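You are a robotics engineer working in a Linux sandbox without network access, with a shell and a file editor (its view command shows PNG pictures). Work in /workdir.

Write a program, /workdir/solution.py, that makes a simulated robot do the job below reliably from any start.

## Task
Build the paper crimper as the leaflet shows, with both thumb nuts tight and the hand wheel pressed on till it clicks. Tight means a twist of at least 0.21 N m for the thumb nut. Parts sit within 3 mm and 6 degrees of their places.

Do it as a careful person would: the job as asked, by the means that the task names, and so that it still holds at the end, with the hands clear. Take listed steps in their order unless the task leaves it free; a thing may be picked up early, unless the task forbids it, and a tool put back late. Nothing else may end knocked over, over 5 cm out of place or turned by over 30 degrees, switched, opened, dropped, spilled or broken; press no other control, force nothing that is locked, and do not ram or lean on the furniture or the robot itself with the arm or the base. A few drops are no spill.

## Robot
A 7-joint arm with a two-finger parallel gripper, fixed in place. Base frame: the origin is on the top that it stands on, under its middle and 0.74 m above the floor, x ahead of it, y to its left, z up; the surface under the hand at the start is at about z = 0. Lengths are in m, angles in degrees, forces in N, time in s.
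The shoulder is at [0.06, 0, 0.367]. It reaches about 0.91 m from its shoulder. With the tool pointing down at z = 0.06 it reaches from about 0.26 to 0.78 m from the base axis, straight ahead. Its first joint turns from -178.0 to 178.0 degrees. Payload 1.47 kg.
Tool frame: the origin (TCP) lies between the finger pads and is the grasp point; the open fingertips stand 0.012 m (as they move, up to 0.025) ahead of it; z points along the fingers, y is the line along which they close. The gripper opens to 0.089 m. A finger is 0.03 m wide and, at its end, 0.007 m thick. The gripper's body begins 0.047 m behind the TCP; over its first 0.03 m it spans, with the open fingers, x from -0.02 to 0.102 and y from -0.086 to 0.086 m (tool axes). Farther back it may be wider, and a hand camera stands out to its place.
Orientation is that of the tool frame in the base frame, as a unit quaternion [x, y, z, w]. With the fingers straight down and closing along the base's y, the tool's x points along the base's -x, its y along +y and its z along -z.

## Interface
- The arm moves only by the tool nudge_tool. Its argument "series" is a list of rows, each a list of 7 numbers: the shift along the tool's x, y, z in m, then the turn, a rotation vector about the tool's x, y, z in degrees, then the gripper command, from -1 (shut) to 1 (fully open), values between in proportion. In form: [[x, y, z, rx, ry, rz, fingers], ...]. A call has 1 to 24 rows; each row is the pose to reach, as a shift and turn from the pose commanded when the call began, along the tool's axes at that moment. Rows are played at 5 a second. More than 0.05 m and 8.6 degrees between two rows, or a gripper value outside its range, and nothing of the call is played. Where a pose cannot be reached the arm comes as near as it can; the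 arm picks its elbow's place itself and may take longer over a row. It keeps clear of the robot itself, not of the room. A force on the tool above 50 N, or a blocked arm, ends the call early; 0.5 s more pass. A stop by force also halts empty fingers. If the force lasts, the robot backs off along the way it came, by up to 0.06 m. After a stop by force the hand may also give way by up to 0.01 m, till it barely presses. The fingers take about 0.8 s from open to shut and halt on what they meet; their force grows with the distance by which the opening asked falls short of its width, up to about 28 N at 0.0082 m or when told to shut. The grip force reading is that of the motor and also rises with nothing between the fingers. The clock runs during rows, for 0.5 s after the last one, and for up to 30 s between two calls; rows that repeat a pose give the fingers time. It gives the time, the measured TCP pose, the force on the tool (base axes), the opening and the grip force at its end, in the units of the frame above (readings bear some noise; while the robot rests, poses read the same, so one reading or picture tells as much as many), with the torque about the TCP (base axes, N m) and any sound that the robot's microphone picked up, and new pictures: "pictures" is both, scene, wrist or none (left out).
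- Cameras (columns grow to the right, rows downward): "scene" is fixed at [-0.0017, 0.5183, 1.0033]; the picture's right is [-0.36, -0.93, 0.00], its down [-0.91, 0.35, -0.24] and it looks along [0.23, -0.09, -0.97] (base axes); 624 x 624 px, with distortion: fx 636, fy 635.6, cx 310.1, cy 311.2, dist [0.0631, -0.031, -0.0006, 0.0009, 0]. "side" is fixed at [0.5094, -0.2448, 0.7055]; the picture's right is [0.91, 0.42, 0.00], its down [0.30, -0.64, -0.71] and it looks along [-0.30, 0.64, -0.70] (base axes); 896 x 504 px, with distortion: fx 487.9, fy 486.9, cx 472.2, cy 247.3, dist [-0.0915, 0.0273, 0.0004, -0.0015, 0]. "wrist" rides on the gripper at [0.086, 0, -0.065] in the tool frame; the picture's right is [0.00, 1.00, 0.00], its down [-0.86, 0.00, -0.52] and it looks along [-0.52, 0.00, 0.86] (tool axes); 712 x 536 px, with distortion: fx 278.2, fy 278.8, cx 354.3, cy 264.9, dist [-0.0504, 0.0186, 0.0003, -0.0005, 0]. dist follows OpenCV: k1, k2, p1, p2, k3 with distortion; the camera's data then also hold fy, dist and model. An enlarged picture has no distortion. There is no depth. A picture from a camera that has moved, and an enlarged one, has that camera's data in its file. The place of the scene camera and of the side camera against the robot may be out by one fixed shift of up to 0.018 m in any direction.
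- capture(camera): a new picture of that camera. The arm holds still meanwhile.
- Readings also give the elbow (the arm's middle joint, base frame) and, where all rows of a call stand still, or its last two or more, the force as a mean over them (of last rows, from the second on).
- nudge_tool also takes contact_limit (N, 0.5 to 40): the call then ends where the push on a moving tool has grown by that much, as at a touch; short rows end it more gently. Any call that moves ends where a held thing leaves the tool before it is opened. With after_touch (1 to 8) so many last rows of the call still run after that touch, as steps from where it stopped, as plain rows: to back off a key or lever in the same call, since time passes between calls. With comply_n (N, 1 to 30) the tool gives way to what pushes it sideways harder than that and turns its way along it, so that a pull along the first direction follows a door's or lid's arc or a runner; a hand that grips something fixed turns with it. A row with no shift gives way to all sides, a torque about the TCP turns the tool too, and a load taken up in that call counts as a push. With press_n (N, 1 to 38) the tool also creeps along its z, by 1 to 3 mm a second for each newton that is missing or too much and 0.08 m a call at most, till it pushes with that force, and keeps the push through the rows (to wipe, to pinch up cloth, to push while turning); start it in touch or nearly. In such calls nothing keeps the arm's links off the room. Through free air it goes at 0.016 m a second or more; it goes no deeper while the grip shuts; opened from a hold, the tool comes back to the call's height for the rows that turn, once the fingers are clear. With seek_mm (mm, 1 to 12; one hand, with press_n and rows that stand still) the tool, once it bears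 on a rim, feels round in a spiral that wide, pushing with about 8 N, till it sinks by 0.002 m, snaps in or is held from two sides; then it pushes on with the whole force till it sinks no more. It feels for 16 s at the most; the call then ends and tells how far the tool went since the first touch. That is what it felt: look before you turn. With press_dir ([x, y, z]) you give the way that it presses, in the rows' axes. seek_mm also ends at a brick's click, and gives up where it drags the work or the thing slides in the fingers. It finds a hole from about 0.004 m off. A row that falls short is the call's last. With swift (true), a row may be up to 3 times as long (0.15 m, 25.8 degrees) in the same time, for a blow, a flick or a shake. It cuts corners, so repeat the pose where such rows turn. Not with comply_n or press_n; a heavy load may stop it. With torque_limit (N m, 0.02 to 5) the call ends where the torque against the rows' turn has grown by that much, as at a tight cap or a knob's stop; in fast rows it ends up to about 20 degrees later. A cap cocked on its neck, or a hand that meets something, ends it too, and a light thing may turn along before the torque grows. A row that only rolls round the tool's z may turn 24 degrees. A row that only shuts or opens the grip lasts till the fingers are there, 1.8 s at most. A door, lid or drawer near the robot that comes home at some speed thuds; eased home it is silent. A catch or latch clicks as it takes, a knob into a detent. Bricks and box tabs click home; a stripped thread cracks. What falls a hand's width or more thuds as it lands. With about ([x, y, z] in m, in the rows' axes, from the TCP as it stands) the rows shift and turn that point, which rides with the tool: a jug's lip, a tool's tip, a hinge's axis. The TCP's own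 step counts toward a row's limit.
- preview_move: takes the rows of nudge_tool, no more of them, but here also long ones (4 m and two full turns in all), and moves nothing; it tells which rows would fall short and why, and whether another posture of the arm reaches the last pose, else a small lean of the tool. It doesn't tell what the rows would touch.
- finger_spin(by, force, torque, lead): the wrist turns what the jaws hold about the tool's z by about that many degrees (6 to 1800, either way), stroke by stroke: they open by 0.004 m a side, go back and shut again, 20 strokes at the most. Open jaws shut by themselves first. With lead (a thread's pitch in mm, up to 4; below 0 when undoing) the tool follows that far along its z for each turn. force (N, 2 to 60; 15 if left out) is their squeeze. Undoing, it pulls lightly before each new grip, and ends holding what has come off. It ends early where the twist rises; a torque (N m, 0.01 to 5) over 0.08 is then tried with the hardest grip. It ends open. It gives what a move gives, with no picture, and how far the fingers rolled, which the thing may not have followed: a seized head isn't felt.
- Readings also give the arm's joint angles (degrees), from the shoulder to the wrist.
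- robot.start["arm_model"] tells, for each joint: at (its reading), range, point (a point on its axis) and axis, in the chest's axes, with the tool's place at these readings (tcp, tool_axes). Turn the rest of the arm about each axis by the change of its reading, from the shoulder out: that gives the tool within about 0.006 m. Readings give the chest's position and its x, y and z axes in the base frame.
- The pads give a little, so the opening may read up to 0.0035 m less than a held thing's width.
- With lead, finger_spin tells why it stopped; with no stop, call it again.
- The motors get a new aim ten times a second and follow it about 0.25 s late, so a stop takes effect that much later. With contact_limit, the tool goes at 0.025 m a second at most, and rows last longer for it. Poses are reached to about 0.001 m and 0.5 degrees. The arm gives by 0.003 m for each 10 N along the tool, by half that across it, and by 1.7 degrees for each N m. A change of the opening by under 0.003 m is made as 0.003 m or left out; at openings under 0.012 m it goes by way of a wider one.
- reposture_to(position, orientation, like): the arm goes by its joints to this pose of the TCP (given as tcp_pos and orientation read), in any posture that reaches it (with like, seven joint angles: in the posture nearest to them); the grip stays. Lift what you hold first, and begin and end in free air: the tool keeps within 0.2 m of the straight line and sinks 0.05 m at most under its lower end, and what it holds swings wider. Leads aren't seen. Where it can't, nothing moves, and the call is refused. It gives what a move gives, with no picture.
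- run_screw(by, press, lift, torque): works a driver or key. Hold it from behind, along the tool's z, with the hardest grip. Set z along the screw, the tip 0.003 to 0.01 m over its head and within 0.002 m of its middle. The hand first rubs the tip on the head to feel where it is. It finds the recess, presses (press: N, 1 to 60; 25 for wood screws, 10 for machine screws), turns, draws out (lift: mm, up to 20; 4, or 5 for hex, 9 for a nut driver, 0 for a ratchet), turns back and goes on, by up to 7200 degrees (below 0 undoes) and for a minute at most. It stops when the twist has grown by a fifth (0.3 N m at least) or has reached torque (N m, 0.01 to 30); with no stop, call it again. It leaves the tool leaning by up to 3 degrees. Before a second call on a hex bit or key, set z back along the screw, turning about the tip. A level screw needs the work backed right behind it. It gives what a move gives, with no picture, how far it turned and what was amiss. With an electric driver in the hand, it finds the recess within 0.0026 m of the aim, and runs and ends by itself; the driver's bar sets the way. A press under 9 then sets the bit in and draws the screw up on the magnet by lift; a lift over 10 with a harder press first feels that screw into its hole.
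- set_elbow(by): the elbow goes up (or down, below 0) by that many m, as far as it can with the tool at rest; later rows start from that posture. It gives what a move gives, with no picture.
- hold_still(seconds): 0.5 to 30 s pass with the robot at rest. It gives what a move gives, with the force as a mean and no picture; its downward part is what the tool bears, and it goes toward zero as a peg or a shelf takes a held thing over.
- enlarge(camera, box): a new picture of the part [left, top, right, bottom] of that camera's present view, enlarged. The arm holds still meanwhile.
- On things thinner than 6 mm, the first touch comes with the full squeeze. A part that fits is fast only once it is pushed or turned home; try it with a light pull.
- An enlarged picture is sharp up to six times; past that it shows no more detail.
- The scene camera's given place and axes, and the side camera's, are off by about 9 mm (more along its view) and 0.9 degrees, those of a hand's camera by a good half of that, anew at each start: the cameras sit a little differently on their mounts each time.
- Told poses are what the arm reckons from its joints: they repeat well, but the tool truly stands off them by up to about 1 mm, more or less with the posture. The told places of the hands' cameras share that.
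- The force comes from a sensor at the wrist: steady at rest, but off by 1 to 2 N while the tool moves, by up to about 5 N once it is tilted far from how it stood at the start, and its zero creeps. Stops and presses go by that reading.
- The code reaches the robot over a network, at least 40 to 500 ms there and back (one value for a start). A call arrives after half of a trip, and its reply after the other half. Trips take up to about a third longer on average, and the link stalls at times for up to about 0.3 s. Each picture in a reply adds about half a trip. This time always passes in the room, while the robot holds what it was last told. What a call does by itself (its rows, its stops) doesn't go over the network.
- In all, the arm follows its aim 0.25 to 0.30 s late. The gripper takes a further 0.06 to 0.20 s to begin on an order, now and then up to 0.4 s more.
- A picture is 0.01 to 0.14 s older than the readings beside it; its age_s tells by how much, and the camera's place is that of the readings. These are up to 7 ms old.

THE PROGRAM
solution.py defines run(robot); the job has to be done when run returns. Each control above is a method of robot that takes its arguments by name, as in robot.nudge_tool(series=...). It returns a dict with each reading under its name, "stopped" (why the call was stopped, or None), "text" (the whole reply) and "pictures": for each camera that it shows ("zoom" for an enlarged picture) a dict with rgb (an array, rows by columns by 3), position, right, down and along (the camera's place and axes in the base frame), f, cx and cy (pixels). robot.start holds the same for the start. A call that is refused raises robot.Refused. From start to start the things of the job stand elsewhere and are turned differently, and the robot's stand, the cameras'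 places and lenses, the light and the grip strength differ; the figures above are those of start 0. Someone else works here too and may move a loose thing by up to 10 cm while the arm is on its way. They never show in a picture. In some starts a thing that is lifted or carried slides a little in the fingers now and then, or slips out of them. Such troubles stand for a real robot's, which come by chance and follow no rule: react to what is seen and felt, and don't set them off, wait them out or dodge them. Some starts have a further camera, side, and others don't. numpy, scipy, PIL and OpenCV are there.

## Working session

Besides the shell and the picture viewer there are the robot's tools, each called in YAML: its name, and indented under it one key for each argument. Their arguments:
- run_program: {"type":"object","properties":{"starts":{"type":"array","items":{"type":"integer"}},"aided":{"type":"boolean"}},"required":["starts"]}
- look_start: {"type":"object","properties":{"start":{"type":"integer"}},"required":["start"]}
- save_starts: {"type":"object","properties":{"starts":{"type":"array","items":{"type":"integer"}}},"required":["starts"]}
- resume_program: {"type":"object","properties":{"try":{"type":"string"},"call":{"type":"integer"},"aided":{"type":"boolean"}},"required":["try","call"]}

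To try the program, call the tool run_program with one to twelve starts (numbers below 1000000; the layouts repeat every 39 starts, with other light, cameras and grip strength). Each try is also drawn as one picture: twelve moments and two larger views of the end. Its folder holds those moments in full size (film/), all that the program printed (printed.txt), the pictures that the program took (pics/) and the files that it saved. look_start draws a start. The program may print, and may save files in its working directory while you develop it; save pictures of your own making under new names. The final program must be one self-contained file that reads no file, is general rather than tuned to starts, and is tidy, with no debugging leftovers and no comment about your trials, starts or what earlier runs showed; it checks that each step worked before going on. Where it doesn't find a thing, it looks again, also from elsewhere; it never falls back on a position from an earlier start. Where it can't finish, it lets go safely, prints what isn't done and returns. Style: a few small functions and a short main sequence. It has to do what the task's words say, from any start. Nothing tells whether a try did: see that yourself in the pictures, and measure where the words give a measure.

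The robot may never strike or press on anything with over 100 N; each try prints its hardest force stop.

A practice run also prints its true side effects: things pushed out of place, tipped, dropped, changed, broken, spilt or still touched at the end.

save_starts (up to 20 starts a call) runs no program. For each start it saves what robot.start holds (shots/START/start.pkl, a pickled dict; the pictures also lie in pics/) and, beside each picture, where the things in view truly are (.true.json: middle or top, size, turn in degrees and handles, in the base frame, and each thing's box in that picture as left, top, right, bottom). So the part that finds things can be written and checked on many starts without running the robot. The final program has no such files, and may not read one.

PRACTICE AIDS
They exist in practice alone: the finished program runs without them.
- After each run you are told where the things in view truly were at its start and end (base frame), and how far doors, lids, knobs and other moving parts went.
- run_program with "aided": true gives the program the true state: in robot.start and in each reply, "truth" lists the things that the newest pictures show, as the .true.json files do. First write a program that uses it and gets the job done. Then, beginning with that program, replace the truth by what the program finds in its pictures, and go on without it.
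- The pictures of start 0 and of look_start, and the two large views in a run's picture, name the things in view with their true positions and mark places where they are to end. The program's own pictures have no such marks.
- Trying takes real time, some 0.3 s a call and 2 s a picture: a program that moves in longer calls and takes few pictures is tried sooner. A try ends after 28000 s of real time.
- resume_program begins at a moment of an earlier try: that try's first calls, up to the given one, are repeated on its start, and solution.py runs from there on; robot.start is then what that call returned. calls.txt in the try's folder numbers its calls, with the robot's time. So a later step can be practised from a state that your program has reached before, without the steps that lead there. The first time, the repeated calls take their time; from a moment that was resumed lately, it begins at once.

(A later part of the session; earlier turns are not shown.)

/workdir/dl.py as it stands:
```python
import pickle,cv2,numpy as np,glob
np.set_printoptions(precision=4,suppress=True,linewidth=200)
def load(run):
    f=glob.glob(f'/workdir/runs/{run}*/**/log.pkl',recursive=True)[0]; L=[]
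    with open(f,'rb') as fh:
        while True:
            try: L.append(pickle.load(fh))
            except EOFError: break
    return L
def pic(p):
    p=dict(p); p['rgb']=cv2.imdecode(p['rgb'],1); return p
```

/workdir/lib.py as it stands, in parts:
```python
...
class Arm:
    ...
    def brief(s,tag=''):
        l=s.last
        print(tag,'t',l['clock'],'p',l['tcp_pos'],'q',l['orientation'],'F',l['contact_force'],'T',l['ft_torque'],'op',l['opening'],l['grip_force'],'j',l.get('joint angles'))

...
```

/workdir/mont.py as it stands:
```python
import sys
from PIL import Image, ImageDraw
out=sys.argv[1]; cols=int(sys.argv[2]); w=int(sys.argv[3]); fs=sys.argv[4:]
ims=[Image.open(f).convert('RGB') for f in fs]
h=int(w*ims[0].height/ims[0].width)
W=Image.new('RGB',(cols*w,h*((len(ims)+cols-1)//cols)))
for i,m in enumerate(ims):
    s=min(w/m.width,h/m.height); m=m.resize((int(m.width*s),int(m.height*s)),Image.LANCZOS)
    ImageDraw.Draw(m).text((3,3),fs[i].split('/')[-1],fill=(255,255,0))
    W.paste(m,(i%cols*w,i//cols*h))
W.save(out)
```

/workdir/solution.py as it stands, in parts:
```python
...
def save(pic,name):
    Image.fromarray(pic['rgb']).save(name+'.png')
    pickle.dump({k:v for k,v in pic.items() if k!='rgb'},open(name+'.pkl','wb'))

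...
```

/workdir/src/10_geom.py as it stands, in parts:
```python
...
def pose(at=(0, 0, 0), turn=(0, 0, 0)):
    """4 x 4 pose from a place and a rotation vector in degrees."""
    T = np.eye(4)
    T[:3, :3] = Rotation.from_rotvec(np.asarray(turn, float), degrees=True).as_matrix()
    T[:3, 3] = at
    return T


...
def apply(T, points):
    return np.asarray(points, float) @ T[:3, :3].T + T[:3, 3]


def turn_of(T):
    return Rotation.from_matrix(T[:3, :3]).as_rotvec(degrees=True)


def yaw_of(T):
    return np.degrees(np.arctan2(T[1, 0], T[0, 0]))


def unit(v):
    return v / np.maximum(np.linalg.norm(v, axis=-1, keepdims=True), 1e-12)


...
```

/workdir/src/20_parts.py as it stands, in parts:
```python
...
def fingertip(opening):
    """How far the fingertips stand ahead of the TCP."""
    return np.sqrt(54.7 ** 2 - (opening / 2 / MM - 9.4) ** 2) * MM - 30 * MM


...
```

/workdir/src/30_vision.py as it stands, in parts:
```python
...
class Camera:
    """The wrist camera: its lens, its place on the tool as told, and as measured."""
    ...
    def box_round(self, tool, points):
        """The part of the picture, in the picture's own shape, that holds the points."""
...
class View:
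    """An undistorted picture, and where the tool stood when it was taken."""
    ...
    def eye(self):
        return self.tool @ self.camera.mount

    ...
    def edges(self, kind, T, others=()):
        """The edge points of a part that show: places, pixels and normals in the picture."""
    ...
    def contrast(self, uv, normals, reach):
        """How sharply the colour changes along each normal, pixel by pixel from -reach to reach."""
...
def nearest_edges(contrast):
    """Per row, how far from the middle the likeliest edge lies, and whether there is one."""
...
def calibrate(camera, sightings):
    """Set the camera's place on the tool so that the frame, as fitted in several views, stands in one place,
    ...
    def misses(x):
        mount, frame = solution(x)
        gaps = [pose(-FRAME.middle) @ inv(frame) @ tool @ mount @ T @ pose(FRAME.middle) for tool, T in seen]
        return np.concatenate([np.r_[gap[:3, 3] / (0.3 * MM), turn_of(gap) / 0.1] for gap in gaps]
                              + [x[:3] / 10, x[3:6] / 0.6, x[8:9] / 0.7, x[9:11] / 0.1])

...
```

```bash
cd /workdir; sed -i 's|x\[8:9\] / 0.7|x[8:9] / 1.5|' src/30_vision.py
cat > src/40_arm.py <<'EOF'


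# ---------------------------------------------------------------- moving

FULL_OPENING = 0.0887
CLEAR = 0.24  # a height of the TCP at which hand and load pass over everything on the bench
SHOULDER = np.array([0.06, 0, 0])


def facing_down(at, heading, pitch=0):
    """A tool pose with the fingers down and the camera towards the heading, raised by the pitch."""
    return pose(at, Z * heading) @ pose(turn=X * 180) @ pose(turn=Y * pitch)


def bearing(point):
    return np.degrees(np.arctan2(point[1], point[0] - SHOULDER[0]))


def to_polar(T):
    """Radius, height, bearing, roll and lean of a tool pose. Mixing these keeps the wrist inside its range."""
    at, around = T[:3, 3], bearing(T[:3, 3])
    T = pose(turn=-Z * around) @ T
    lean = unit(np.cross(T[:3, 2], Z)) * np.degrees(np.arccos(np.clip(-T[2, 2], -1, 1)))
    return np.r_[np.linalg.norm((at - SHOULDER)[:2]), at[2], around, yaw_of(pose(turn=-lean) @ T), lean[:2]]


def from_polar(radius, height, around, roll, *lean):
    return pose(SHOULDER, Z * around) @ pose([radius, 0, height], [*lean, 0]) @ facing_down([0, 0, 0], roll)


def way_through(*poses):
    """Poses, close enough for one row each, on the way through the given ones."""
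    way = []
    for a, b in zip(map(to_polar, poses), map(to_polar, poses[1:])):
        d = b - a
        length = np.linalg.norm([d[0], d[1], np.radians(d[2]) * max(a[0], b[0])])
        count = int(max(length / 0.04, (abs(d[2] + d[3]) + 0.5 * abs(d[2]) + np.linalg.norm(d[4:])) / 8)) + 1
        way += [from_polar(*(a + d * (i + 1) / count)) for i in range(count)]
    return way


def raised(T, by):
    return pose(Z * by) @ T


class Arm:
    def __init__(self, robot):
        self.robot, self.now, self.asked = robot, robot.start, FULL_OPENING
        self.camera = Camera(robot.start['pictures']['wrist'], self.tool)

    @property
    def tool(self):
        T = pose(self.now['tcp_pos'])
        T[:3, :3] = Rotation.from_quat(self.now['orientation']).as_matrix()
        return T

    @property
    def opening(self):
        return self.now['opening']

    def rows(self, start, poses):
        steps = [inv(start) @ T for T in poses]
        fingers = float(np.clip(2 * self.asked / FULL_OPENING - 1, -1, 1))
        return [[*step[:3, 3].tolist(), *turn_of(step).tolist(), fingers] for step in steps]

    def play(self, poses, **options):
        """Go through the poses. Tells whether nothing stopped the arm."""
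        start = self.tool
        for i in range(0, len(poses), 24):
            self.now = self.robot.nudge_tool(series=self.rows(start, poses[i:i + 24]), **options)
            if self.now['stopped']:
                return False
            start = poses[i:i + 24][-1]
        return True

    def move(self, *poses, **options):
        """Go through the poses and come to rest."""
        return self.play(way_through(self.tool, *poses) + [poses[-1]] * 2, **options)

    def route(self, goal):
        """Up, across and down to the goal."""
        return [raised(T, max(0, CLEAR - T[2, 3])) for T in (self.tool, goal)] + [goal]

    def travel(self, goal):
        return self.move(*self.route(goal))

    def reaches(self, *poses):
        way = way_through(self.tool, *self.route(poses[0]), *poses[1:])
        sparse = way[::-(len(way) // 24 + 1)][::-1]
        return 'fall short' not in self.robot.preview_move(series=self.rows(self.tool, sparse))['text']

    def rest(self):
        self.now = self.robot.hold_still(seconds=0.5)

    def set_fingers(self, opening):
        self.asked = opening
        self.play([self.tool] * 4)

    def view(self, points):
        """An enlarged wrist picture of the points."""
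        picture = self.robot.enlarge(camera='wrist', box=self.camera.box_round(self.tool, points))['pictures']['zoom']
        return View(self.camera, picture, self.now['tcp_pos'], self.opening)
EOF
cat > dev.py <<'EOF'


# ================================================================ dev only
import pickle, time as _time, os
from PIL import Image
np.set_printoptions(precision=2, suppress=True, linewidth=200)
class Logged:
    def __init__(s,robot):
        s._r=robot; s.start=robot.start; s.Refused=robot.Refused; s.n=0; s.truth={}
        s.write(robot.start,'start',{})
    def write(s,r,name,kw):
        e={k:v for k,v in r.items() if k!='pictures'}
        e['call']=name; e['n']=s.n; e['args']=kw
        e['pictures']={c:{k:(v if k!='rgb' else cv2.imencode('.png',v)[1]) for k,v in p.items()} for c,p in (r.get('pictures') or {}).items()}
        with open('log.pkl','ab') as fh: pickle.dump(e,fh)
    def __getattr__(s,name):
        f=getattr(s._r,name)
        def call(**kw):
            r=f(**kw); s.n+=1; DEV['n']=s.n
            s.write(r,name,kw)
            if r.get('stopped'): print(f'   [{s.n}] {name} STOP',r['stopped'][:110],r.get('contact_force'),r.get('ft_torque'))
            t=r.get('text','')
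            for l in t.split('\n'):
                if 'sound' in l or 'heard' in l or 'click' in l or 'thud' in l: print(f'   [{s.n}] SOUND',l)
            return r
        return call
DEV={'n':0,'k':0}
_fit=fit
def fit(views,kind,T,spread,others=(),axes=np.eye(3)):
    T2,share=_fit(views,kind,T,spread,others,axes)
    DEV['k']+=1
    d=np.r_[(apply(T2,kind.middle)-apply(T,kind.middle))@axes*1000,turn_of(T2@inv(T))@axes]
    print(f"   [{DEV['n']}] fit{DEV['k']} {kind.name} share {share:.2f} moved {d} at {T2[:3,3]*1000} yaw {yaw_of(T2):.1f}")
    v=views[-1]; im=v.rgb.copy()
    _,uv,n=v.edges(kind,T2,others)
    if len(uv):
        off,found=nearest_edges(v.contrast(uv,n,4))
        for a,o,g in zip(uv,off,found): cv2.circle(im,tuple((a*16).astype(int)),14,(255,255,0) if g and abs(o)<1.5 else (255,0,0),-1,cv2.LINE_AA,4)
    Image.fromarray(im).save(f"fit{DEV['k']:03d}.jpg",quality=85)
    return T2,share
EOF
cat > x1.py <<'EOF'

def gripping(tip, heading, width, pitch=0):
    return facing_down(np.array(tip) * MM, heading, pitch) @ pose(-Z * fingertip(width * MM))

def truth_pose(arm, kind, near=None):
    r=arm.robot.capture(camera='wrist')
    c=[t for t in r['truth'] if t['name']==kind.name] if isinstance(r['truth'],list) else [t for t in r['truth']['things'] if t['name']==kind.name]
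    if near is not None: c.sort(key=lambda t:np.linalg.norm(np.array(t['centre'][:2])-near[:2]))
    return c[0]

def run(robot):
    robot=Logged(robot); arm=Arm(robot)
    th=robot.start['truth']; th=th if isinstance(th,list) else th['things']
    f=[t for t in th if t['name']==FRAME.name][0]
    F=pose([*f['centre'][:2],0],Z*f['yaw']); S=[]
    for roll,pitch in ((-120,15),(-40,-10),(40,20),(120,0)):
        T=facing_down(apply(F,Z*.09),bearing(F[:3,3])+roll,pitch)
        T=T@pose([0.0,0,-0.15])
        print('reach',arm.reaches(T)); arm.travel(T)
        v=arm.view(apply(F,FRAME.corners)); S.append((v,fit([v],FRAME,F,[10,10,10,.5,.5,2])[0]))
    F,w=calibrate(arm.camera,S); m=inv(arm.camera.told)@arm.camera.mount
    print('frame',F[:3,3]*1000,turn_of(F),w,m[:3,3]*1000,turn_of(m))
    placed=[]
    def put(kind,start,G,width,place,entry,bias=0):
        nonlocal F
        P=start
        arm.asked=(width+17)*MM
        arm.travel(raised(P@G,0.08))
        v=arm.view(apply(P,kind.corners)+0); P,s=fit([v],kind,P,[3,3,.5,.1,.1,3])
        arm.move(raised(P@G,0.03)); ok=arm.move(P@G,contact_limit=5)
        arm.set_fingers(0); held=inv(arm.tool)@P
        print('grip',arm.opening,arm.now['grip_force'],arm.now['contact_force'],'held',(G@held)[:3,3]*1000,turn_of(G@held))
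        arm.move(raised(arm.tool,0.03))
        print('weight',arm.now['contact_force'])
        arm.travel(raised(F@place@inv(held),entry*MM+0.006))
        for k in range(5):
            v=arm.view(apply(F@place,Z*entry*MM)+np.array([[.05,.05,0],[-.05,-.05,0],[.05,-.05,0],[-.05,.05,0]]))
            others=[(k_,F@p) for k_,p in placed]
            H,s=fit([v],kind,v.tool@held,[1,.5,1,.5,2,.5],[(FRAME,F)]+others,v.tool[:3,:3]); held=inv(v.tool)@H
            F,s=fit([v],FRAME,F,[1,1,.2,.05,.05,.5],[(kind,H)]+others)
            e=inv(F@place)@H; print('hover err',e[:3,3]*1000,turn_of(e))
            goal=F@place@inv(held)
            arm.move(raised(goal,entry*MM+0.002)); e=inv(F@place)@arm.tool@held; print('entry err',e[:3,3]*1000,turn_of(e))
            arm.move(raised(goal,-0.002),contact_limit=6)
            e=inv(F@place)@arm.tool@held; print('end err',e[:3,3]*1000,turn_of(e),arm.now['contact_force'],arm.now['ft_torque'])
            if e[2,3]<0.002: break
            arm.move(raised(arm.tool,entry*MM+.006-e[2,3]))
        arm.set_fingers((width+8)*MM); arm.move(raised(arm.tool,0.11))
        v=arm.view(apply(F@place,kind.corners*1.5))
        F,s=fit([v],FRAME,F,[1,1,.2,.05,.05,.5],[(kind,F@place)]+others)
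        H,s=fit([v],kind,F@place,[1,1,1,1,1,1],[(FRAME,F)]+others); e=inv(F@place)@H; print('result',e[:3,3]*1000,turn_of(e))
        placed.append((kind,place)); print('=====',DEV['n'])
    def at(x,y,z,yaw=-90): return pose([x,y,z],Z*yaw)
    for end,p in ((1,(.27,.51)),(-1,(.2,.63))):
        put(SADDLE,at(*p,.004),gripping((0,6*end,7),90*end,19),19,pose([.08*end,0,.036]),72)
    put(DRIVE,at(.201,.095,.022)@pose(turn=-X*20),gripping((0,0,-7),180,36,12),36,pose([0,0,.052]),61)
    for end,p in ((1,(.27,.57)),(-1,(.27,.69))):
        put(SPACER,at(*p,.004),gripping((0,0,24),90*end,19),19,pose([.08*end,0,.052]),56)
EOF
cat src/[1-4]*.py dev.py x1.py > solution.py; python3 -c "
exec(open('solution.py').read())
T=facing_down([.3,.2,.1],170,20); print(to_polar(T)); print(np.abs(from_polar(*to_polar(T))-T).max())
T2=pose(turn=X*10)@facing_down([.2,.6,.3],-90,-20); w=way_through(T,T2); print(len(w),max(np.linalg.norm(turn_of(inv(a)@b)) for a,b in zip([T]+w,w)))
print(apply(pose([0,0,0],Z*-90)@pose(turn=-X*20),Z))"
```

```text
[  0.31   0.1   39.81 130.19  15.28  12.91]
5.273559366969494e-16
41 6.410826068626349
[0.34 0.   0.94]
```

run_program:
  starts: [0]
  aided: true

```text
start 0: the program ran to its end; ended at 195 s after 103 calls; force stops 1, the hardest at 50 N; side effects: none; picture: runs/011_start0/film.png
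truly, at the start (base frame, m): crimper frame middle [0.242, 0.335, 0.065], turned -94.0 degrees; brass saddle middle [0.2, 0.63, 0.012], turned -90.0 degrees; brass saddle middle [0.27, 0.51, 0.012], turned -90.0 degrees; white spacer middle [0.27, 0.69, 0.022], turned -90.0 degrees; white spacer middle [0.27, 0.57, 0.022], turned -90.0 degrees; black keeper middle [0.2, 0.51, 0.013], turned -90.0 degrees; black keeper middle [0.2, 0.69, 0.013], turned -90.0 degrees; drive roller middle [0.201, 0.084, 0.022], turned 180.0 degrees; top roller middle [0.274, 0.095, 0.022], turned 180.0 degrees; feed table middle [0.359, 0.568, 0.022], turned 54.0 degrees; feed table middle [0.112, 0.712, 0.017], turned 45.0 degrees; crimper bridge middle [0.36, 0.117, 0.018], turned -90.0 degrees; thumb nut middle [0.27, 0.63, 0.012], turned 180.0 degrees; thumb nut middle [0.2, 0.57, 0.012], turned 180.0 degrees; hand wheel middle [0.358, -0.014, 0.029], turned 180.0 degrees; bearing tray middle [0.28, 0.6, 0.006], turned -90.0 degrees
truly, at the end (base frame, m): crimper frame middle [0.242, 0.335, 0.065], turned -94.0 degrees; brass saddle middle [0.247, 0.415, 0.044], turned -94.0 degrees; brass saddle middle [0.237, 0.255, 0.044], turned -94.0 degrees; white spacer middle [0.247, 0.415, 0.07], turned -94.0 degrees; white spacer middle [0.287, 0.508, 0.022], turned -94.0 degrees; black keeper middle [0.2, 0.51, 0.013], turned -90.0 degrees; black keeper middle [0.2, 0.69, 0.013], turned -90.0 degrees; drive roller middle [0.242, 0.325, 0.052], turned 176.0 degrees; top roller middle [0.274, 0.095, 0.022], turned 180.0 degrees; feed table middle [0.359, 0.568, 0.022], turned 54.0 degrees; feed table middle [0.112, 0.712, 0.017], turned 45.0 degrees; crimper bridge middle [0.36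, 0.117, 0.018], turned -90.0 degrees; thumb nut middle [0.27, 0.63, 0.012], turned 180.0 degrees; thumb nut middle [0.2, 0.57, 0.012], turned 180.0 degrees; hand wheel middle [0.358, -0.014, 0.029], turned 180.0 degrees; bearing tray middle [0.28, 0.6, 0.006], turned -90.0 degrees
.94 254.13 114.6 ] yaw -94.0
   [79] fit30 crimper frame share 0.89 moved [-0.03  0.06 -0.02 -0.   -0.   -0.03] at [241.77 334.02   0.57] yaw -93.8
hover err [ 0.11  0.55 61.98] [-0.53  0.02 -0.22]
entry err [-0.28 -0.54 57.99] [-0.11 -0.13 -0.09]
   [81] nudge_tool STOP stopped in row 2: the force on the tool changed by as much as was asked; the commanded pose now lies on the ro [-0.3, -0.5, 1.8] [-0.01, -0.01, 0.02]
end err [ 0.48 -0.09 31.69] [-0.22 -0.14 -0.1 ] [-0.3, -0.5, 1.8] [-0.01, -0.01, 0.02]
   [85] fit31 crimper frame share 0.81 moved [ 0.08 -0.13 -0.03 -0.01 -0.   -0.05] at [241.85 333.88   0.54] yaw -93.9
   [85] fit32 white spacer share 0.41 moved [-0.93  0.64  0.07  0.32 -0.28  0.08] at [235.59 254.85  52.68] yaw -93.8
result [-0.69 -0.89  0.07] [0.25 0.34 0.08]
===== 85
   [88] fit33 white spacer share 0.89 moved [ 1.1   0.26  0.23 -0.    0.01 -0.13] at [271.09 690.26   4.23] yaw -90.1
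grip 0.0189 27.6 [-0.3, -0.2, -0.1] held [-1.65  1.3  -0.16] [ 0.34  0.11 -0.47]
weight [-0.3, 0.4, -0.2]
   [94] fit34 white spacer share 0.00 moved [ 0.  0.  0.  0.  0. -0.] at [271.12 689.41 152.14] yaw -90.2
   [94] fit35 crimper frame share 0.71 moved [-0.87  1.5  -0.05 -0.   -0.01  0.23] at [240.99 335.37   0.49] yaw -93.6
hover err [-275.1     7.67   99.97] [-0.01  0.23  3.42]
entry err [ 0.01 -1.43 56.81] [-0.14 -0.08 -0.04]
   [96] nudge_tool STOP stopped in row 1: the force on the tool changed by as much as was asked; the commanded pose now lies on the ro [1.3, -1.0, 1.2] [0.0, -0.08, 0.01]
end err [-1.    0.4  54.22] [ 0.2  -0.07 -0.15] [1.3, -1.0, 1.2] [0.0, -0.08, 0.01]
   [98] fit36 white spacer share 0.93 moved [ 0.39 -1.61 -0.45  0.07  0.9  -0.49] at [243.98 414.29 114.19] yaw -93.3
   [98] fit37 crimper frame share 0.85 moved [ 0.2  -1.19  0.11  0.01  0.01 -0.2 ] at [241.18 334.18   0.6 ] yaw -93.8
hover err [-0.03 -2.53 61.66] [-0.74 -0.03  0.52]
entry err [-0.26 -0.11 58.16] [-0.25  0.21  0.07]
   [100] nudge_tool STOP stopped in row 4: the force on the tool changed by as much as was asked; the commanded pose now lies on the ro [0.0, -0.1, 0.5] [0.03, -0.05, 0.01]
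end err [-0.34  0.44  0.17] [ 0.33 -0.    0.07] [0.0, -0.1, 0.5] [0.03, -0.05, 0.01]
   [103] fit38 crimper frame share 0.85 moved [-0.   -0.13  0.03  0.01  0.01 -0.03] at [241.17 334.07   0.62] yaw -93.9
   [103] fit39 white spacer share 0.94 moved [ 0.02  0.3   0.01  0.07 -0.01 -0.09] at [246.59 414.23  52.59] yaw -94.0
result [-0.32 -0.    0.01] [ 0.01  0.07 -0.09]
===== 103
```

```bash
cd /workdir; cut -c1-220 runs/011*/printed.txt | head -100; ls runs/011*/
```

```text
reach False
   [4] fit1 crimper frame share 0.84 moved [1.45 6.83 9.33 0.19 0.08 0.06] at [243.37 342.05   9.33] yaw -93.9
reach True
   [7] fit2 crimper frame share 0.87 moved [-3.38  4.2  11.27 -0.16  0.15  0.09] at [238.45 339.01  11.27] yaw -93.9
reach True
   [10] fit3 crimper frame share 0.82 moved [-4.98 -8.31  8.74 -0.32 -0.06  0.06] at [237.08 326.33   8.74] yaw -93.9
reach True
   [13] fit4 crimper frame share 0.83 moved [ 2.5  -6.5  11.26  0.03 -0.18  0.09] at [244.71 328.54  11.26] yaw -93.9
frame [241.48 334.1   -0.13] [ -0.01  -0.03 -93.76] 1.7916745935703713 [ 5.64 -7.15  7.97] [ 0.22  0.05 -0.16]
   [16] fit5 brass saddle share 0.83 moved [-0.3  -0.69 -0.1  -0.    0.01 -0.25] at [269.7  509.31   3.9 ] yaw -90.3
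grip 0.0189 27.7 [-0.3, -0.7, 2.7] held [-0.66 -0.37 -0.89] [-0.13 -0.    0.21]
weight [-0.1, 0.0, -0.5]
   [22] fit6 brass saddle share 0.84 moved [-0.59  0.6  -0.45 -0.07 -0.34  0.19] at [235.19 253.75 114.55] yaw -94.1
   [22] fit7 crimper frame share 0.86 moved [ 0.   -0.18  0.15  0.   -0.   -0.09] at [241.48 333.92   0.02] yaw -93.9
hover err [ 0.45 -0.87 78.5 ] [-0.33 -0.25 -0.27]
entry err [ 0.08 -0.95 74.55] [ 0.1  -0.27 -0.26]
   [24] nudge_tool STOP stopped in row 4: the force on the tool changed by as much as was asked; the commanded pose now lies on the ro [-1.3, -0.3, 0.6] [-0.01, 0.02, 0.0]
end err [-0.3  -0.19  0.35] [0.08 0.19 0.2 ] [-1.3, -0.3, 0.6] [-0.01, 0.02, 0.0]
   [27] fit8 crimper frame share 0.70 moved [ 0.05  0.05  0.02 -0.01  0.    0.09] at [241.54 333.95   0.04] yaw -93.8
   [27] fit9 brass saddle share 0.81 moved [-0.07  0.21 -0.31 -0.21  0.48  0.08] at [236.14 254.33  35.76] yaw -93.7
result [-0.18 -0.15 -0.31] [-0.46 -0.24  0.08]
===== 27
   [30] fit10 brass saddle share 0.94 moved [ 0.17 -0.63 -0.1  -0.    0.   -0.29] at [200.17 629.37   3.9 ] yaw -90.3
grip 0.0189 27.5 [-0.2, -0.1, 0.0] held [ 0.61 -0.23  0.1 ] [ 0.   -0.34 -0.17]
weight [-0.1, 0.1, -0.7]
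   [36] fit11 brass saddle share 0.88 moved [-0.48  0.47 -0.57  0.15 -0.16  0.05] at [246.66 413.34 113.87] yaw -94.2
   [36] fit12 crimper frame share 0.83 moved [-0.26  0.01  0.15 -0.    0.   -0.07] at [241.28 333.96   0.18] yaw -93.8
hover err [ 0.49  0.07 77.73] [ 0.14 -0.04 -0.34]
entry err [-0.75  0.43 74.92] [ 0.02 -0.12  0.18]
   [38] nudge_tool STOP stopped in row 4: the force on the tool changed by as much as was asked; the commanded pose now lies on the ro [-0.3, -0.4, 0.8] [0.03, -0.03, 0.0]
end err [-0.15 -0.09  0.33] [ 0.14 -0.12  0.18] [-0.3, -0.4, 0.8] [0.03, -0.03, 0.0]
   [41] fit13 crimper frame share 0.92 moved [-0.23  0.11  0.02  0.01  0.    0.06] at [241.05 334.08   0.21] yaw -93.8
   [41] fit14 brass saddle share 0.84 moved [ 0.27  0.06  0.08 -0.1  -0.03  0.13] at [246.59 413.97  36.26] yaw -93.7
result [-0.07  0.27  0.08] [ 0.03 -0.1   0.13]
===== 41
   [44] fit15 drive roller share 0.92 moved [-0.74 -0.07 -0.03 -0.01 -0.   -0.19] at [200.3   94.93  21.96] yaw -90.2
   [46] nudge_tool STOP stopped in row 3: the force on the tool changed by as much as was asked; the commanded pose now lies on the ro [-0.9, 0.2, 2.0] [0.0, -0.1, -0.01]
grip 0.036 28.6 [-0.8, -0.3, 0.9] held [-0.37  0.42 -0.63] [ 0.16  0.16 -0.07]
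weight [-0.2, -0.1, -2.5]
   [50] fit16 drive roller share 0.84 moved [ 0.66 -0.22 -1.03 -0.02 -0.56 -0.08] at [241.2  335.27 120.91] yaw -93.8
   [50] fit17 crimper frame share 0.89 moved [ 0.48 -0.09  0.05  0.    0.   -0.  ] at [241.53 333.99   0.25] yaw -93.8
hover err [-1.21 -0.39 68.66] [-0.06 -0.36 -0.06]
entry err [ 0.52  0.3  62.87] [-0.14 -0.28 -0.01]
   [52] nudge_tool STOP stopped in row 4: the force on the tool changed by as much as was asked; the commanded pose now lies on the ro [-0.7, -0.3, -2.4] [0.05, -0.12, -0.01]
end err [-0.99  0.24  0.81] [ 0.01  0.05 -0.03] [-0.7, -0.3, -2.4] [0.05, -0.12, -0.01]
   [55] fit18 crimper frame share 0.81 moved [-0.4  -0.29  0.   -0.    0.    0.02] at [241.13 333.7    0.25] yaw -93.8
   [55] fit19 drive roller share 0.84 moved [ 0.76  1.15 -0.29 -0.15 -0.02 -0.17] at [241.92 334.87  51.93] yaw -93.9
result [-1.19  0.71 -0.32] [ 0.03 -0.15 -0.17]
===== 55
   [57] fit20 white spacer share 0.90 moved [-0.31 -0.76  0.27 -0.02 -0.01 -0.15] at [269.69 569.23   4.27] yaw -90.1
grip 0.0 21.1 [0.0, 0.0, 0.0] held [-0.33 -0.    0.27] [-0.34  0.21 -0.03]
weight [-0.1, -0.1, -0.2]
   [63] fit21 white spacer share 0.31 moved [ 0.01  0.61  0.21  0.39 -0.53  0.18] at [235.74 253.78 114.76] yaw -93.8
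   [63] fit22 crimper frame share 0.89 moved [ 0.58  0.36  0.1  -0.   -0.   -0.05] at [241.71 334.06   0.35] yaw -93.8
hover err [ 0.55 -0.6  62.38] [-0.61  0.32 -0.03]
entry err [ 0.55 -0.25 58.48] [-0.28 -0.16 -0.06]
   [65] nudge_tool STOP stopped in row 2: the force on the tool changed by as much as was asked; the commanded pose now lies on the ro [0.1, 0.1, -0.3] [0.02, -0.03, 0.0]
end err [-0.17 -0.2  31.48] [-0.39 -0.28  0.05] [0.1, 0.1, -0.3] [0.02, -0.03, 0.0]
   [67] fit23 white spacer share 0.29 moved [ 0.13 -0.34  0.09  0.24 -0.52 -0.06] at [236.88 254.3  114.18] yaw -93.8
   [67] fit24 crimper frame share 0.89 moved [-0.08  0.01  0.12 -0.   -0.   -0.  ] at [241.63 334.06   0.48] yaw -93.8
hover err [-0.03  0.59 61.66] [-0.22  0.15  0.02]
entry err [-0.72 -0.56 57.86] [-0.23  0.22  0.11]
   [69] nudge_tool STOP stopped in row 2: the force on the tool passed its limit at 50 N (the readings are from after the stop); the c [-0.1, 0.2, -0.2] [-0.02, -0.03, 0.01]
end err [-0.27 -0.04 31.06] [-0.34  0.11 -0.46] [-0.1, 0.2, -0.2] [-0.02, -0.03, 0.01]
   [71] fit25 white spacer share 0.30 moved [-0.04 -0.6  -0.13 -0.04 -0.31 -0.17] at [236.74 254.29 115.11] yaw -94.1
   [71] fit26 crimper frame share 0.89 moved [-0.    0.04  0.13 -0.01 -0.   -0.  ] at [241.63 334.09   0.6 ] yaw -93.8
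hover err [ 0.02  0.47 62.46] [-0.57  0.   -0.33]
entry err [-0.09 -0.24 57.56] [ 0.04 -0.14  0.27]
   [73] nudge_tool STOP stopped in row 2: the force on the tool changed by as much as was asked; the commanded pose now lies on the ro [-0.1, -0.7, 1.3] [0.01, -0.01, 0.02]
end err [ 0.3  -0.22 31.66] [ 0.04 -0.14  0.16] [-0.1, -0.7, 1.3] [0.01, -0.01, 0.02]
   [75] fit27 white spacer share 0.33 moved [ 0.39  0.04 -0.08  0.17 -0.06  0.02] at [236.24 254.17 114.41] yaw -93.7
   [75] fit28 crimper frame share 0.87 moved [ 0.16 -0.13 -0.01 -0.   -0.    0.02] at [241.79 333.96   0.59] yaw -93.8
hover err [ 0.05 -0.23 61.76] [ 0.   -0.03  0.1 ]
entry err [ 0.11 -0.44 57.86] [-0.02  0.04 -0.33]
   [77] nudge_tool STOP stopped in row 2: the force on the tool changed by as much as was asked; the commanded pose now lies on the ro [-0.9, 0.4, 1.3] [0.02, -0.01, 0.01]
end err [-0.25  0.04 31.46] [-0.25  0.14 -0.11] [-0.9, 0.4, 1.3] [0.02, -0.01, 0.01]
   [79] fit29 white spacer share 0.33 moved [ 0.08 -0.05 -0.2   0.28 -0.33  0.01] at [236.94 254.13 114.6 ] yaw -94.0
   [79] fit30 crimper frame share 0.89 moved [-0.03  0.06 -0.02 -0.   -0.   -0.03] at [241.77 334.02   0.57] yaw -93.8
hover err [ 0.11  0.55 61.98] [-0.53  0.02 -0.22]
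entry err [-0.28 -0.54 57.99] [-0.11 -0.13 -0.09]
   [81] nudge_tool STOP stopped in row 2: the force on the tool changed by as much as was asked; the commanded pose now lies on the ro [-0.3, -0.5, 1.8] [-0.01, -0.01, 0.02]
end err [ 0.48 -0.09 31.69] [-0.22 -0.14 -0.1 ] [-0.3, -0.5, 1.8] [-0.01, -0.01, 0.02]
   [85] fit31 crimper frame share 0.81 moved [ 0.08 -0.13 -0.03 -0.01 -0.   -0.05] at [241.85 333.88   0.54] yaw -93.9
   [85] fit32 white spacer share 0.41 moved [-0.93  0.64  0.07  0.32 -0.28  0.08] at [235.59 254.85  52.68] yaw -93.8
result [-0.69 -0.89  0.07] [0.25 0.34 0.08]
===== 85
   [88] fit33 white spacer share 0.89 moved [ 1.1   0.26  0.23 -0.    0.01 -0.13] at [271.09 690.26   4.23] yaw -90.1
grip 0.0189 27.6 [-0.3, -0.2, -0.1] held [-1.65  1.3  -0.16] [ 0.34  0.11 -0.47]
weight [-0.3, 0.4, -0.2]
   [94] fit34 white spacer share 0.00 moved [ 0.  0.  0.  0.  0. -0.] at [271.12 689.41 152.14] yaw -90.2
   [94] fit35 crimper frame share 0.71 moved [-0.87  1.5  -0.05 -0.   -0.01  0.23] at [240.99 335.37   0.49] yaw -93.6
hover err [-275.1     7.67   99.97] [-0.01  0.23  3.42]
entry err [ 0.01 -1.43 56.81] [-0.14 -0.08 -0.04]
   [96] nudge_tool STOP stopped in row 1: the force on the tool changed by as much as was asked; the commanded pose now lies on the ro [1.3, -1.0, 1.2] [0.0, -0.08, 0.01]
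end err [-1.    0.4  54.22] [ 0.2  -0.07 -0.15] [1.3, -1.0, 1.2] [0.0, -0.08, 0.01]
   [98] fit36 white spacer share 0.93 moved [ 0.39 -1.61 -0.45  0.07  0.9  -0.49] at [243.98 414.29 114.19] yaw -93.3
   [98] fit37 crimper frame share 0.85 moved [ 0.2  -1.19  0.11  0.01  0.01 -0.2 ] at [241.18 334.18   0.6 ] yaw -93.8
hover err [-0.03 -2.53 61.66] [-0.74 -0.03  0.52]
entry err [-0.26 -0.11 58.16] [-0.25  0.21  0.07]
   [100] nudge_tool STOP stopped in row 4: the force on the tool changed by as much as was asked; the commanded pose now lies on the ro [0.0, -0.1, 0.5] [0.03, -0.05, 0.01]
calls.txt
film
film.png
fit001.jpg
fit002.jpg
fit003.jpg
fit004.jpg
fit005.jpg
fit006.jpg
fit007.jpg
fit008.jpg
fit009.jpg
fit010.jpg
fit011.jpg
fit012.jpg
fit013.jpg
fit014.jpg
fit015.jpg
fit016.jpg
fit017.jpg
fit018.jpg
fit019.jpg
fit020.jpg
fit021.jpg
fit022.jpg
fit023.jpg
fit024.jpg
fit025.jpg
fit026.jpg
fit027.jpg
fit028.jpg
fit029.jpg
fit030.jpg
fit031.jpg
fit032.jpg
fit033.jpg
fit034.jpg
fit035.jpg
fit036.jpg
fit037.jpg
fit038.jpg
fit039.jpg
log.pkl
pics
printed.txt
solution.py
```

View /workdir/runs/011_start0/film.png

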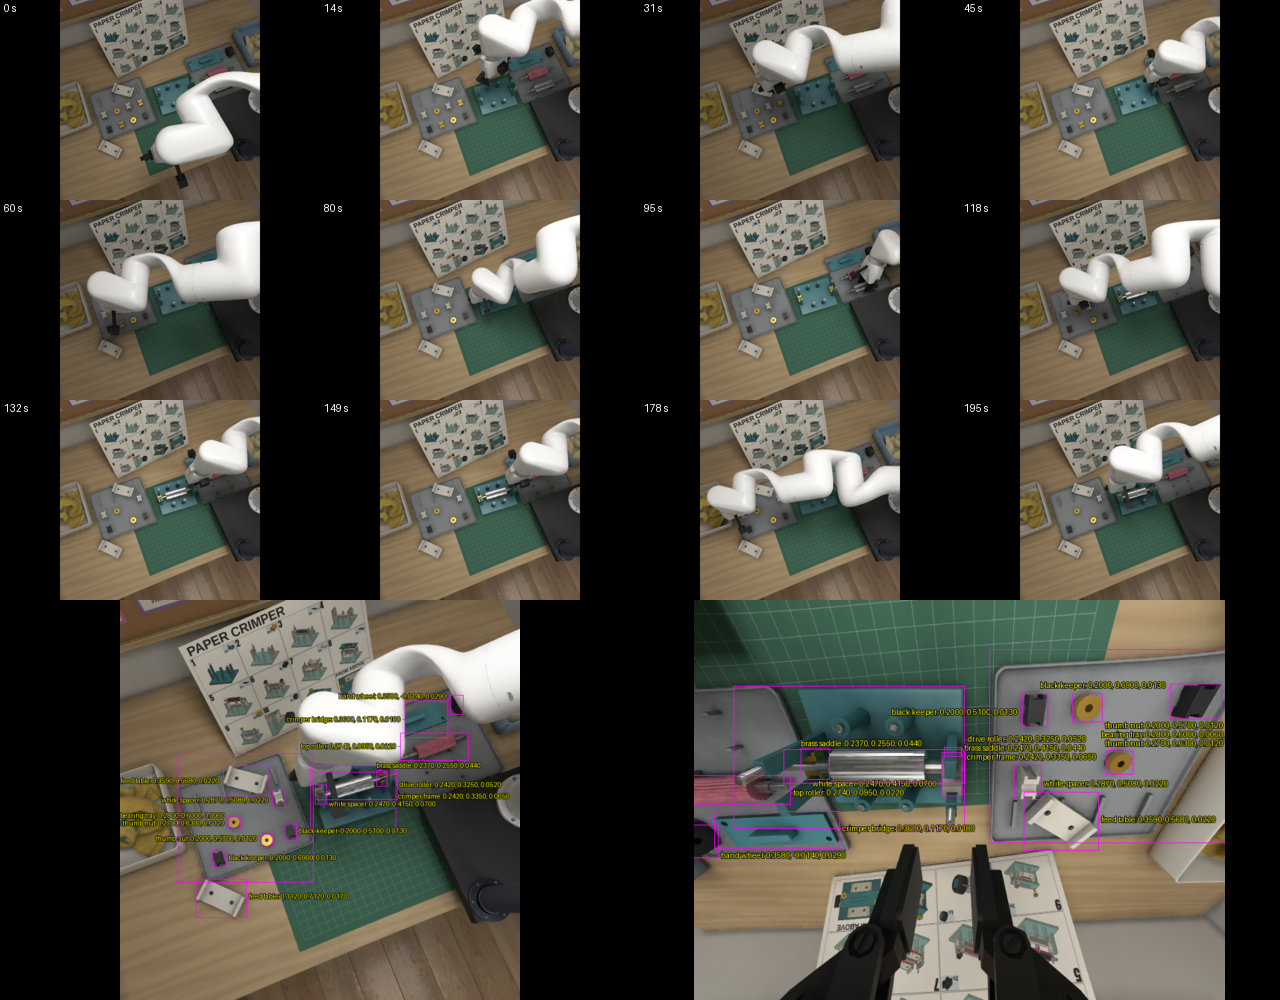

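```bash
cd /workdir; python3 - <<'EOF'
from dl import *
L=load('011')
for e in L:
    if e['n'] in (1,2,3,89,90,91,92,93,95) : print(e['n'],e['call'],len(e['args'].get('series',[])),e['text'][:700].replace('\n',' | '),'\n')
for e in L:
    if 'joint angles' in e: print(e['n'],e['tcp_pos'],e['joint angles'],e['text'].split('\n')[0][:100] if not e['text'].startswith('clock') else '')
EOF
python3 mont.py pics/a.png 3 600 runs/011*/fit0{05,06,07,09,16,17,19,36,39}.jpg
```

```text
1 preview_move 18 would fall short: row 14, 15, 16, 17 (row 14: joint 7 at its end (1 is at the shoulder); short by 0.002 m and 45.0 degrees; another posture of the arm reaches the last pose) 

2 nudge_tool 24 clock: 5.7 | tcp_pos: [0.1654, 0.4148, 0.2656] | orientation: [0.983, 0.162, 0.045, 0.075] | contact_force: [0.1, 0.1, 0.1] | ft_torque: [-0.02, 0.02, 0.0] | opening: 0.0887 | grip_force: 0.1 | joint angles: [79.8, 1.0, -0.4, 125.5, -9.0, 60.1, 65.6] | elbow: [0.0712, 0.0568, 0.659] | joints allow a turn about the tool's z of: [110.0, -240.0] | chest position: [-0.0003, 0.0001, 0.3668] | chest axes: [[1.0, 0.0, 0.0], [0.0, 1.0, 0.0], [0.0, 0.0, 1.0]] 

3 nudge_tool 14 clock: 9.2 | tcp_pos: [0.2215, 0.368, 0.2349] | orientation: [0.865, -0.484, 0.115, 0.064] | contact_force: [0.5, 0.0, -0.1] | mean force: [0.5, 0.15, -0.15] | ft_torque: [-0.01, 0.07, -0.02] | opening: 0.0887 | grip_force: 0.0 | joint angles: [74.4, 1.6, -2.4, 130.2, -13.3, 58.9, 138.4] | elbow: [0.0779, 0.0581, 0.6579] | joints allow a turn about the tool's z of: [30.0, -310.0] | chest position: [-0.0003, 0.0001, 0.3668] | chest axes: [[1.0, 0.0, 0.0], [0.0, 1.0, 0.0], [0.0, 0.0, 1.0]] 

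89 nudge_tool 6 clock: 171.8 | tcp_pos: [0.2708, 0.6891, 0.0826] | orientation: [0.002, 1.0, 0.0, 0.002] | contact_force: [-0.3, -0.2, -0.1] | mean force: [0.08, 0.37, -0.65] | ft_torque: [0.03, -0.06, 0.0] | opening: 0.036 | grip_force: 0.0 | joint angles: [73.9, 76.9, -2.6, 34.6, 2.6, 68.5, -107.5] | elbow: [0.145, 0.285, 0.3821] | joints allow a turn about the tool's z of: [290.0, -70.0] | chest position: [-0.0003, 0.0001, 0.3668] | chest axes: [[1.0, 0.0, 0.0], [0.0, 1.0, 0.0], [0.0, 0.0, 1.0]] | stops so far: 1, the hardest at 50 N 

90 nudge_tool 3 clock: 174.3 | tcp_pos: [0.2702, 0.6888, 0.0531] | orientation: [-0.003, 1.0, -0.001, -0.003] | contact_force: [-0.2, -0.3, -0.2] | mean force: [-0.19, -0.18, -0.21] | ft_torque: [0.05, -0.04, 0.01] | opening: 0.036 | grip_force: 0.0 | joint angles: [73.4, 84.2, -2.0, 25.8, 2.4, 70.2, -107.9] | elbow: [0.1471, 0.284, 0.3439] | joints allow a turn about the tool's z of: [280.0, -70.0] | chest position: [-0.0003, 0.0001, 0.3668] | chest axes: [[1.0, 0.0, 0.0], [0.0, 1.0, 0.0], [0.0, 0.0, 1.0]] | stops so far: 1, the hardest at 50 N 

91 nudge_tool 4 clock: 176.5 | tcp_pos: [0.2701, 0.6887, 0.0531] | orientation: [-0.003, 1.0, -0.001, -0.003] | contact_force: [-0.3, -0.2, -0.1] | mean force: [-0.26, -0.25, -0.11] | ft_torque: [0.03, -0.05, 0.0] | opening: 0.0189 | grip_force: 27.6 | joint angles: [73.4, 84.2, -2.0, 25.8, 2.4, 70.2, -107.9] | elbow: [0.1471, 0.284, 0.3439] | joints allow a turn about the tool's z of: [280.0, -70.0] | chest position: [-0.0003, 0.0001, 0.3668] | chest axes: [[1.0, 0.0, 0.0], [0.0, 1.0, 0.0], [0.0, 0.0, 1.0]] | stops so far: 1, the hardest at 50 N 

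92 nudge_tool 3 clock: 177.9 | tcp_pos: [0.2708, 0.6898, 0.0821] | orientation: [-0.003, 1.0, -0.001, -0.003] | contact_force: [-0.3, 0.4, -0.2] | mean force: [-0.29, -0.12, -0.36] | ft_torque: [-0.05, -0.07, 0.0] | opening: 0.0189 | grip_force: 28.3 | joint angles: [73.4, 79.0, -1.8, 30.7, 2.3, 70.6, -107.9] | elbow: [0.1459, 0.2851, 0.372] | joints allow a turn about the tool's z of: [290.0, -70.0] | chest position: [-0.0003, 0.0001, 0.3668] | chest axes: [[1.0, 0.0, 0.0], [0.0, 1.0, 0.0], [0.0, 0.0, 1.0]] | stops so far: 1, the hardest at 50 N 

93 nudge_tool 16 clock: 179.4 | tcp_pos: [0.2701, 0.6877, 0.201] | orientation: [-0.003, 1.0, 0.0, -0.003] | contact_force: [-0.2, -0.1, -0.2] | ft_torque: [0.02, -0.05, 0.0] | opening: 0.0189 | grip_force: 28.3 | joint angles: [72.9, 70.5, 0.2, 26.9, 0.1, 82.7, -107.4] | elbow: [0.1461, 0.2807, 0.415] | out of reach, approached as far as the arm can: row 4 (row 4: the arm is stretched; short by 0.04 m and 0.0 degrees) | joints allow a turn about the tool's z of: [290.0, -70.0] | chest position: [-0.0003, 0.0001, 0.3668] | chest axes: [[1.0, 0.0, 0.0], [0.0, 1.0, 0.0], [0.0, 0.0, 1.0]] | stops so far: 1, the hardest at 50 N 

95 nudge_tool 10 clock: 182.9 | tcp_pos: [0.2436, 0.414, 0.1581] | orientation: [0.028, 1.0, -0.002, -0.004] | contact_force: [-0.1, -0.1, -0.3] | mean force: [-0.09, -0.32, -0.27] | ft_torque: [0.02, -0.03, 0.0] | opening: 0.0189 | grip_force: 27.4 | joint angles: [66.5, 13.1, -0.5, 131.6, 0.6, 35.7, -111.3] | elbow: [0.1069, 0.108, 0.6399] | joints allow a turn about the tool's z of: [310.0, -70.0] | chest position: [-0.0003, 0.0001, 0.3668] | chest axes: [[1.0, 0.0, 0.0], [0.0, 1.0, 0.0], [0.0, 0.0, 1.0]] | stops so far: 1, the hardest at 50 N 

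0 [0.0144, 0.4806, 0.3192] [90.8, 3.0, 4.7, 114.7, -0.3, 62.3, -84.3] 
2 [0.1654, 0.4148, 0.2656] [79.8, 1.0, -0.4, 125.5, -9.0, 60.1, 65.6] 
3 [0.2215, 0.368, 0.2349] [74.4, 1.6, -2.4, 130.2, -13.3, 58.9, 138.4] 
6 [0.2668, 0.3449, 0.2377] [63.9, 0.3, -7.7, 130.9, 7.0, 57.4, 30.6] 
9 [0.2517, 0.2846, 0.2306] [72.5, -25.9, -24.7, 162.2, 10.9, 29.7, -61.5] 
12 [0.2425, 0.3353, 0.2404] [84.6, -10.4, -23.0, 142.6, -5.4, 47.2, -116.0] 
14 [0.275, 0.5025, 0.2396] [93.2, 22.2, -29.6, 106.2, 13.1, 54.9, 50.6] 
15 [0.2763, 0.5098, 0.1149] [90.3, 36.5, -25.2, 107.7, 22.8, 40.7, 51.9] 
17 [0.2758, 0.5094, 0.0662] [87.8, 42.3, -21.8, 106.9, 25.5, 35.5, 50.2] 
18 [0.2757, 0.5082, 0.0349] [86.3, 46.4, -19.8, 105.7, 27.0, 32.5, 49.6] 
19 [0.276, 0.5086, 0.0365] [86.4, 46.3, -19.9, 105.7, 26.9, 32.7, 49.8] 
20 [0.2761, 0.5088, 0.0661] [87.5, 42.3, -21.5, 106.9, 25.1, 35.4, 50.9] 
21 [0.2421, 0.2533, 0.1467] [93.1, -10.0, -41.7, 160.7, -14.8, 27.6, 69.1] 
23 [0.2418, 0.2537, 0.1428] [93.3, -8.8, -41.6, 160.8, -14.7, 26.3, 69.3] 
24 [0.2426, 0.2538, 0.0686] [85.1, 13.6, -23.0, 159.0, 30.9, 9.3, 35.7] 
25 [0.2426, 0.2538, 0.0685] [85.1, 13.6, -23.0, 159.0, 30.9, 9.3, 35.7] 
26 [0.2424, 0.2537, 0.1782] [92.9, -18.6, -42.0, 159.5, -21.4, 36.0, 73.4] 
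28 [0.2157, 0.5849, 0.2379] [96.5, 33.8, -27.3, 89.0, 16.7, 61.5, -92.9] 
29 [0.1939, 0.6303, 0.1133] [92.7, 51.4, -20.2, 79.7, 19.4, 52.7, -112.4] 
31 [0.1945, 0.6291, 0.0658] [90.9, 55.9, -17.8, 79.5, 20.2, 47.8, -113.1] 
32 [0.1945, 0.6299, 0.0356] [90.0, 59.7, -16.4, 77.8, 20.3, 45.5, -113.0] 
33 [0.1944, 0.6298, 0.0355] [90.1, 59.3, -16.4, 78.6, 20.4, 44.5, -113.1] 
34 [0.1941, 0.63, 0.0663] [91.7, 56.0, -18.7, 79.6, 21.2, 47.7, -113.4] 
35 [0.2404, 0.4137, 0.1449] [95.2, 16.4, -28.2, 132.6, 14.4, 33.3, -120.2] 
37 [0.2409, 0.4149, 0.1421] [94.8, 17.1, -27.8, 132.3, 14.9, 33.0, -121.0] 
38 [0.2403, 0.4143, 0.0675] [89.0, 28.8, -20.0, 131.2, 25.1, 23.2, -128.5] 
39 [0.2403, 0.4143, 0.0674] [89.0, 28.8, -20.0, 131.1, 25.1, 23.2, -128.5] 
40 [0.2403, 0.4136, 0.1776] [94.7, 11.3, -28.3, 132.1, 8.9, 38.0, -116.7] 
42 [0.2068, 0.0907, 0.1165] [59.6, -24.6, -57.4, 175.7, -9.5, 37.1, -71.0] 
43 [0.2071, 0.0908, 0.1165] [59.6, -24.6, -57.3, 175.8, -9.6, 37.0, -70.9] 
45 [0.206, 0.09, 0.068] [114.1, -10.4, -102.1, 174.4, 17.8, 20.8, -92.2] 
46 [0.2058, 0.0897, 0.0381] [143.8, -19.8, -136.9, 172.5, 4.4, 11.2, -84.9] 
47 [0.2058, 0.0896, 0.0382] [143.6, -19.8, -136.8, 172.5, 4.5, 11.3, -84.9] 
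48 [0.2052, 0.0892, 0.068] [117.4, -8.4, -103.2, 174.0, 23.2, 21.9, -95.4] 
49 [0.2407, 0.3295, 0.137] [81.2, 2.1, -17.9, 156.3, 27.8, 12.1, -49.6] 
51 [0.2413, 0.3277, 0.1312] [80.9, 3.4, -17.1, 156.1, 31.7, 11.2, -52.8] 
52 [0.2413, 0.3291, 0.0691] [72.4, 19.3, -2.5, 147.6, 74.8, 4.6, -90.3] 
53 [0.2415, 0.3293, 0.0677] [72.2, 19.6, -2.2, 147.4, 75.3, 4.5, -90.8] 
54 [0.2413, 0.3288, 0.1783] [83.4, -7.7, -24.2, 157.1, 8.2, 19.1, -34.6] 
56 [0.2704, 0.5703, 0.1323] [83.1, 41.4, -16.3, 92.8, 14.7, 47.8, 60.8] 
58 [0.2695, 0.5686, 0.0834] [83.5, 46.8, -16.3, 92.9, 17.8, 42.8, 59.0] 
59 [0.2694, 0.5691, 0.0527] [83.0, 50.8, -15.5, 91.5, 18.1, 40.4, 59.1] 
60 [0.2694, 0.5691, 0.0527] [83.0, 50.8, -15.5, 91.5, 18.1, 40.4, 59.1] 
61 [0.27, 0.5693, 0.0826] [83.4, 47.1, -16.3, 92.4, 17.0, 43.1, 59.6] 
62 [0.2357, 0.2542, 0.1634] [82.9, -13.5, -29.8, 160.8, -13.4, 31.7, 68.8] 
64 [0.2358, 0.2546, 0.1595] [83.0, -12.1, -29.5, 160.5, -13.4, 31.1, 69.2] 
65 [0.236, 0.2554, 0.1325] [84.4, -5.2, -30.2, 161.0, -8.6, 24.2, 65.7] 
66 [0.2361, 0.2547, 0.1629] [81.7, -13.0, -28.0, 160.7, -14.2, 31.5, 70.1] 
68 [0.235, 0.2554, 0.1591] [81.9, -12.2, -28.0, 160.9, -13.9, 30.6, 70.0] 
69 [0.2356, 0.255, 0.1323] [83.0, -5.5, -28.7, 161.4, -9.9, 23.8, 67.5] 
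70 [0.2361, 0.2542, 0.1637] [80.7, -13.1, -27.0, 160.7, -13.9, 31.8, 70.2] 
72 [0.2349, 0.2545, 0.1588] [80.7, -12.0, -26.5, 161.0, -14.6, 30.5, 71.0] 
73 [0.2349, 0.2541, 0.1329] [81.5, -5.7, -27.0, 161.7, -11.3, 23.7, 68.6] 
74 [0.2347, 0.2543, 0.1629] [79.6, -13.0, -25.3, 160.9, -14.5, 31.6, 71.0] 
76 [0.2345, 0.2542, 0.159] [79.7, -12.1, -25.4, 161.1, -14.2, 30.5, 71.2] 
77 [0.2352, 0.2544, 0.1326] [80.4, -5.5, -25.9, 161.6, -10.5, 23.6, 68.1] 
78 [0.2356, 0.2543, 0.1629] [78.6, -12.6, -24.3, 160.6, -13.6, 31.9, 70.4] 
80 [0.2342, 0.2549, 0.1589] [78.6, -11.7, -23.9, 160.8, -14.1, 30.8, 71.3] 
81 [0.2347, 0.2541, 0.1326] [79.0, -5.4, -24.2, 161.4, -11.3, 24.2, 69.3] 
82 [0.2343, 0.2545, 0.1629] [77.5, -12.6, -22.8, 160.8, -14.0, 31.8, 71.2] 
83 [0.2343, 0.2545, 0.1628] [77.5, -12.6, -22.8, 160.8, -14.0, 31.8, 71.2] 
84 [0.2336, 0.2543, 0.2728] [77.3, -30.1, -19.3, 152.6, -14.3, 57.3, 72.4] 
86 [0.2753, 0.6527, 0.2433] [75.6, 51.3, -7.5, 54.9, 5.9, 74.2, -96.1] 
87 [0.2705, 0.6834, 0.2424] [73.8, 69.7, -4.6, 21.7, 4.2, 88.2, -105.2] 
89 [0.2708, 0.6891, 0.0826] [73.9, 76.9, -2.6, 34.6, 2.6, 68.5, -107.5] 
90 [0.2702, 0.6888, 0.0531] [73.4, 84.2, -2.0, 25.8, 2.4, 70.2, -107.9] 
91 [0.2701, 0.6887, 0.0531] [73.4, 84.2, -2.0, 25.8, 2.4, 70.2, -107.9] 
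92 [0.2708, 0.6898, 0.0821] [73.4, 79.0, -1.8, 30.7, 2.3, 70.6, -107.9] 
93 [0.2701, 0.6877, 0.201] [72.9, 70.5, 0.2, 26.9, 0.1, 82.7, -107.4] 
95 [0.2436, 0.414, 0.1581] [66.5, 13.1, -0.5, 131.6, 0.6, 35.7, -111.3] 
96 [0.2452, 0.4149, 0.1555] [66.3, 13.6, -0.4, 131.5, 0.2, 35.1, -110.9] 
97 [0.2435, 0.4144, 0.1626] [66.3, 12.5, -0.2, 131.6, 0.3, 36.1, -110.8] 
99 [0.2455, 0.4143, 0.1591] [66.4, 12.8, -0.5, 132.1, -0.4, 34.8, -109.8] 
100 [0.2456, 0.4145, 0.1011] [66.2, 21.5, -0.1, 132.2, -1.8, 26.1, -108.5] 
101 [0.2456, 0.4145, 0.1011] [66.2, 21.5, -0.1, 132.3, -1.8, 26.1, -108.5] 
102 [0.2456, 0.414, 0.2112] [64.5, 6.3, 1.7, 130.1, -1.5, 43.4, -108.9] 
```

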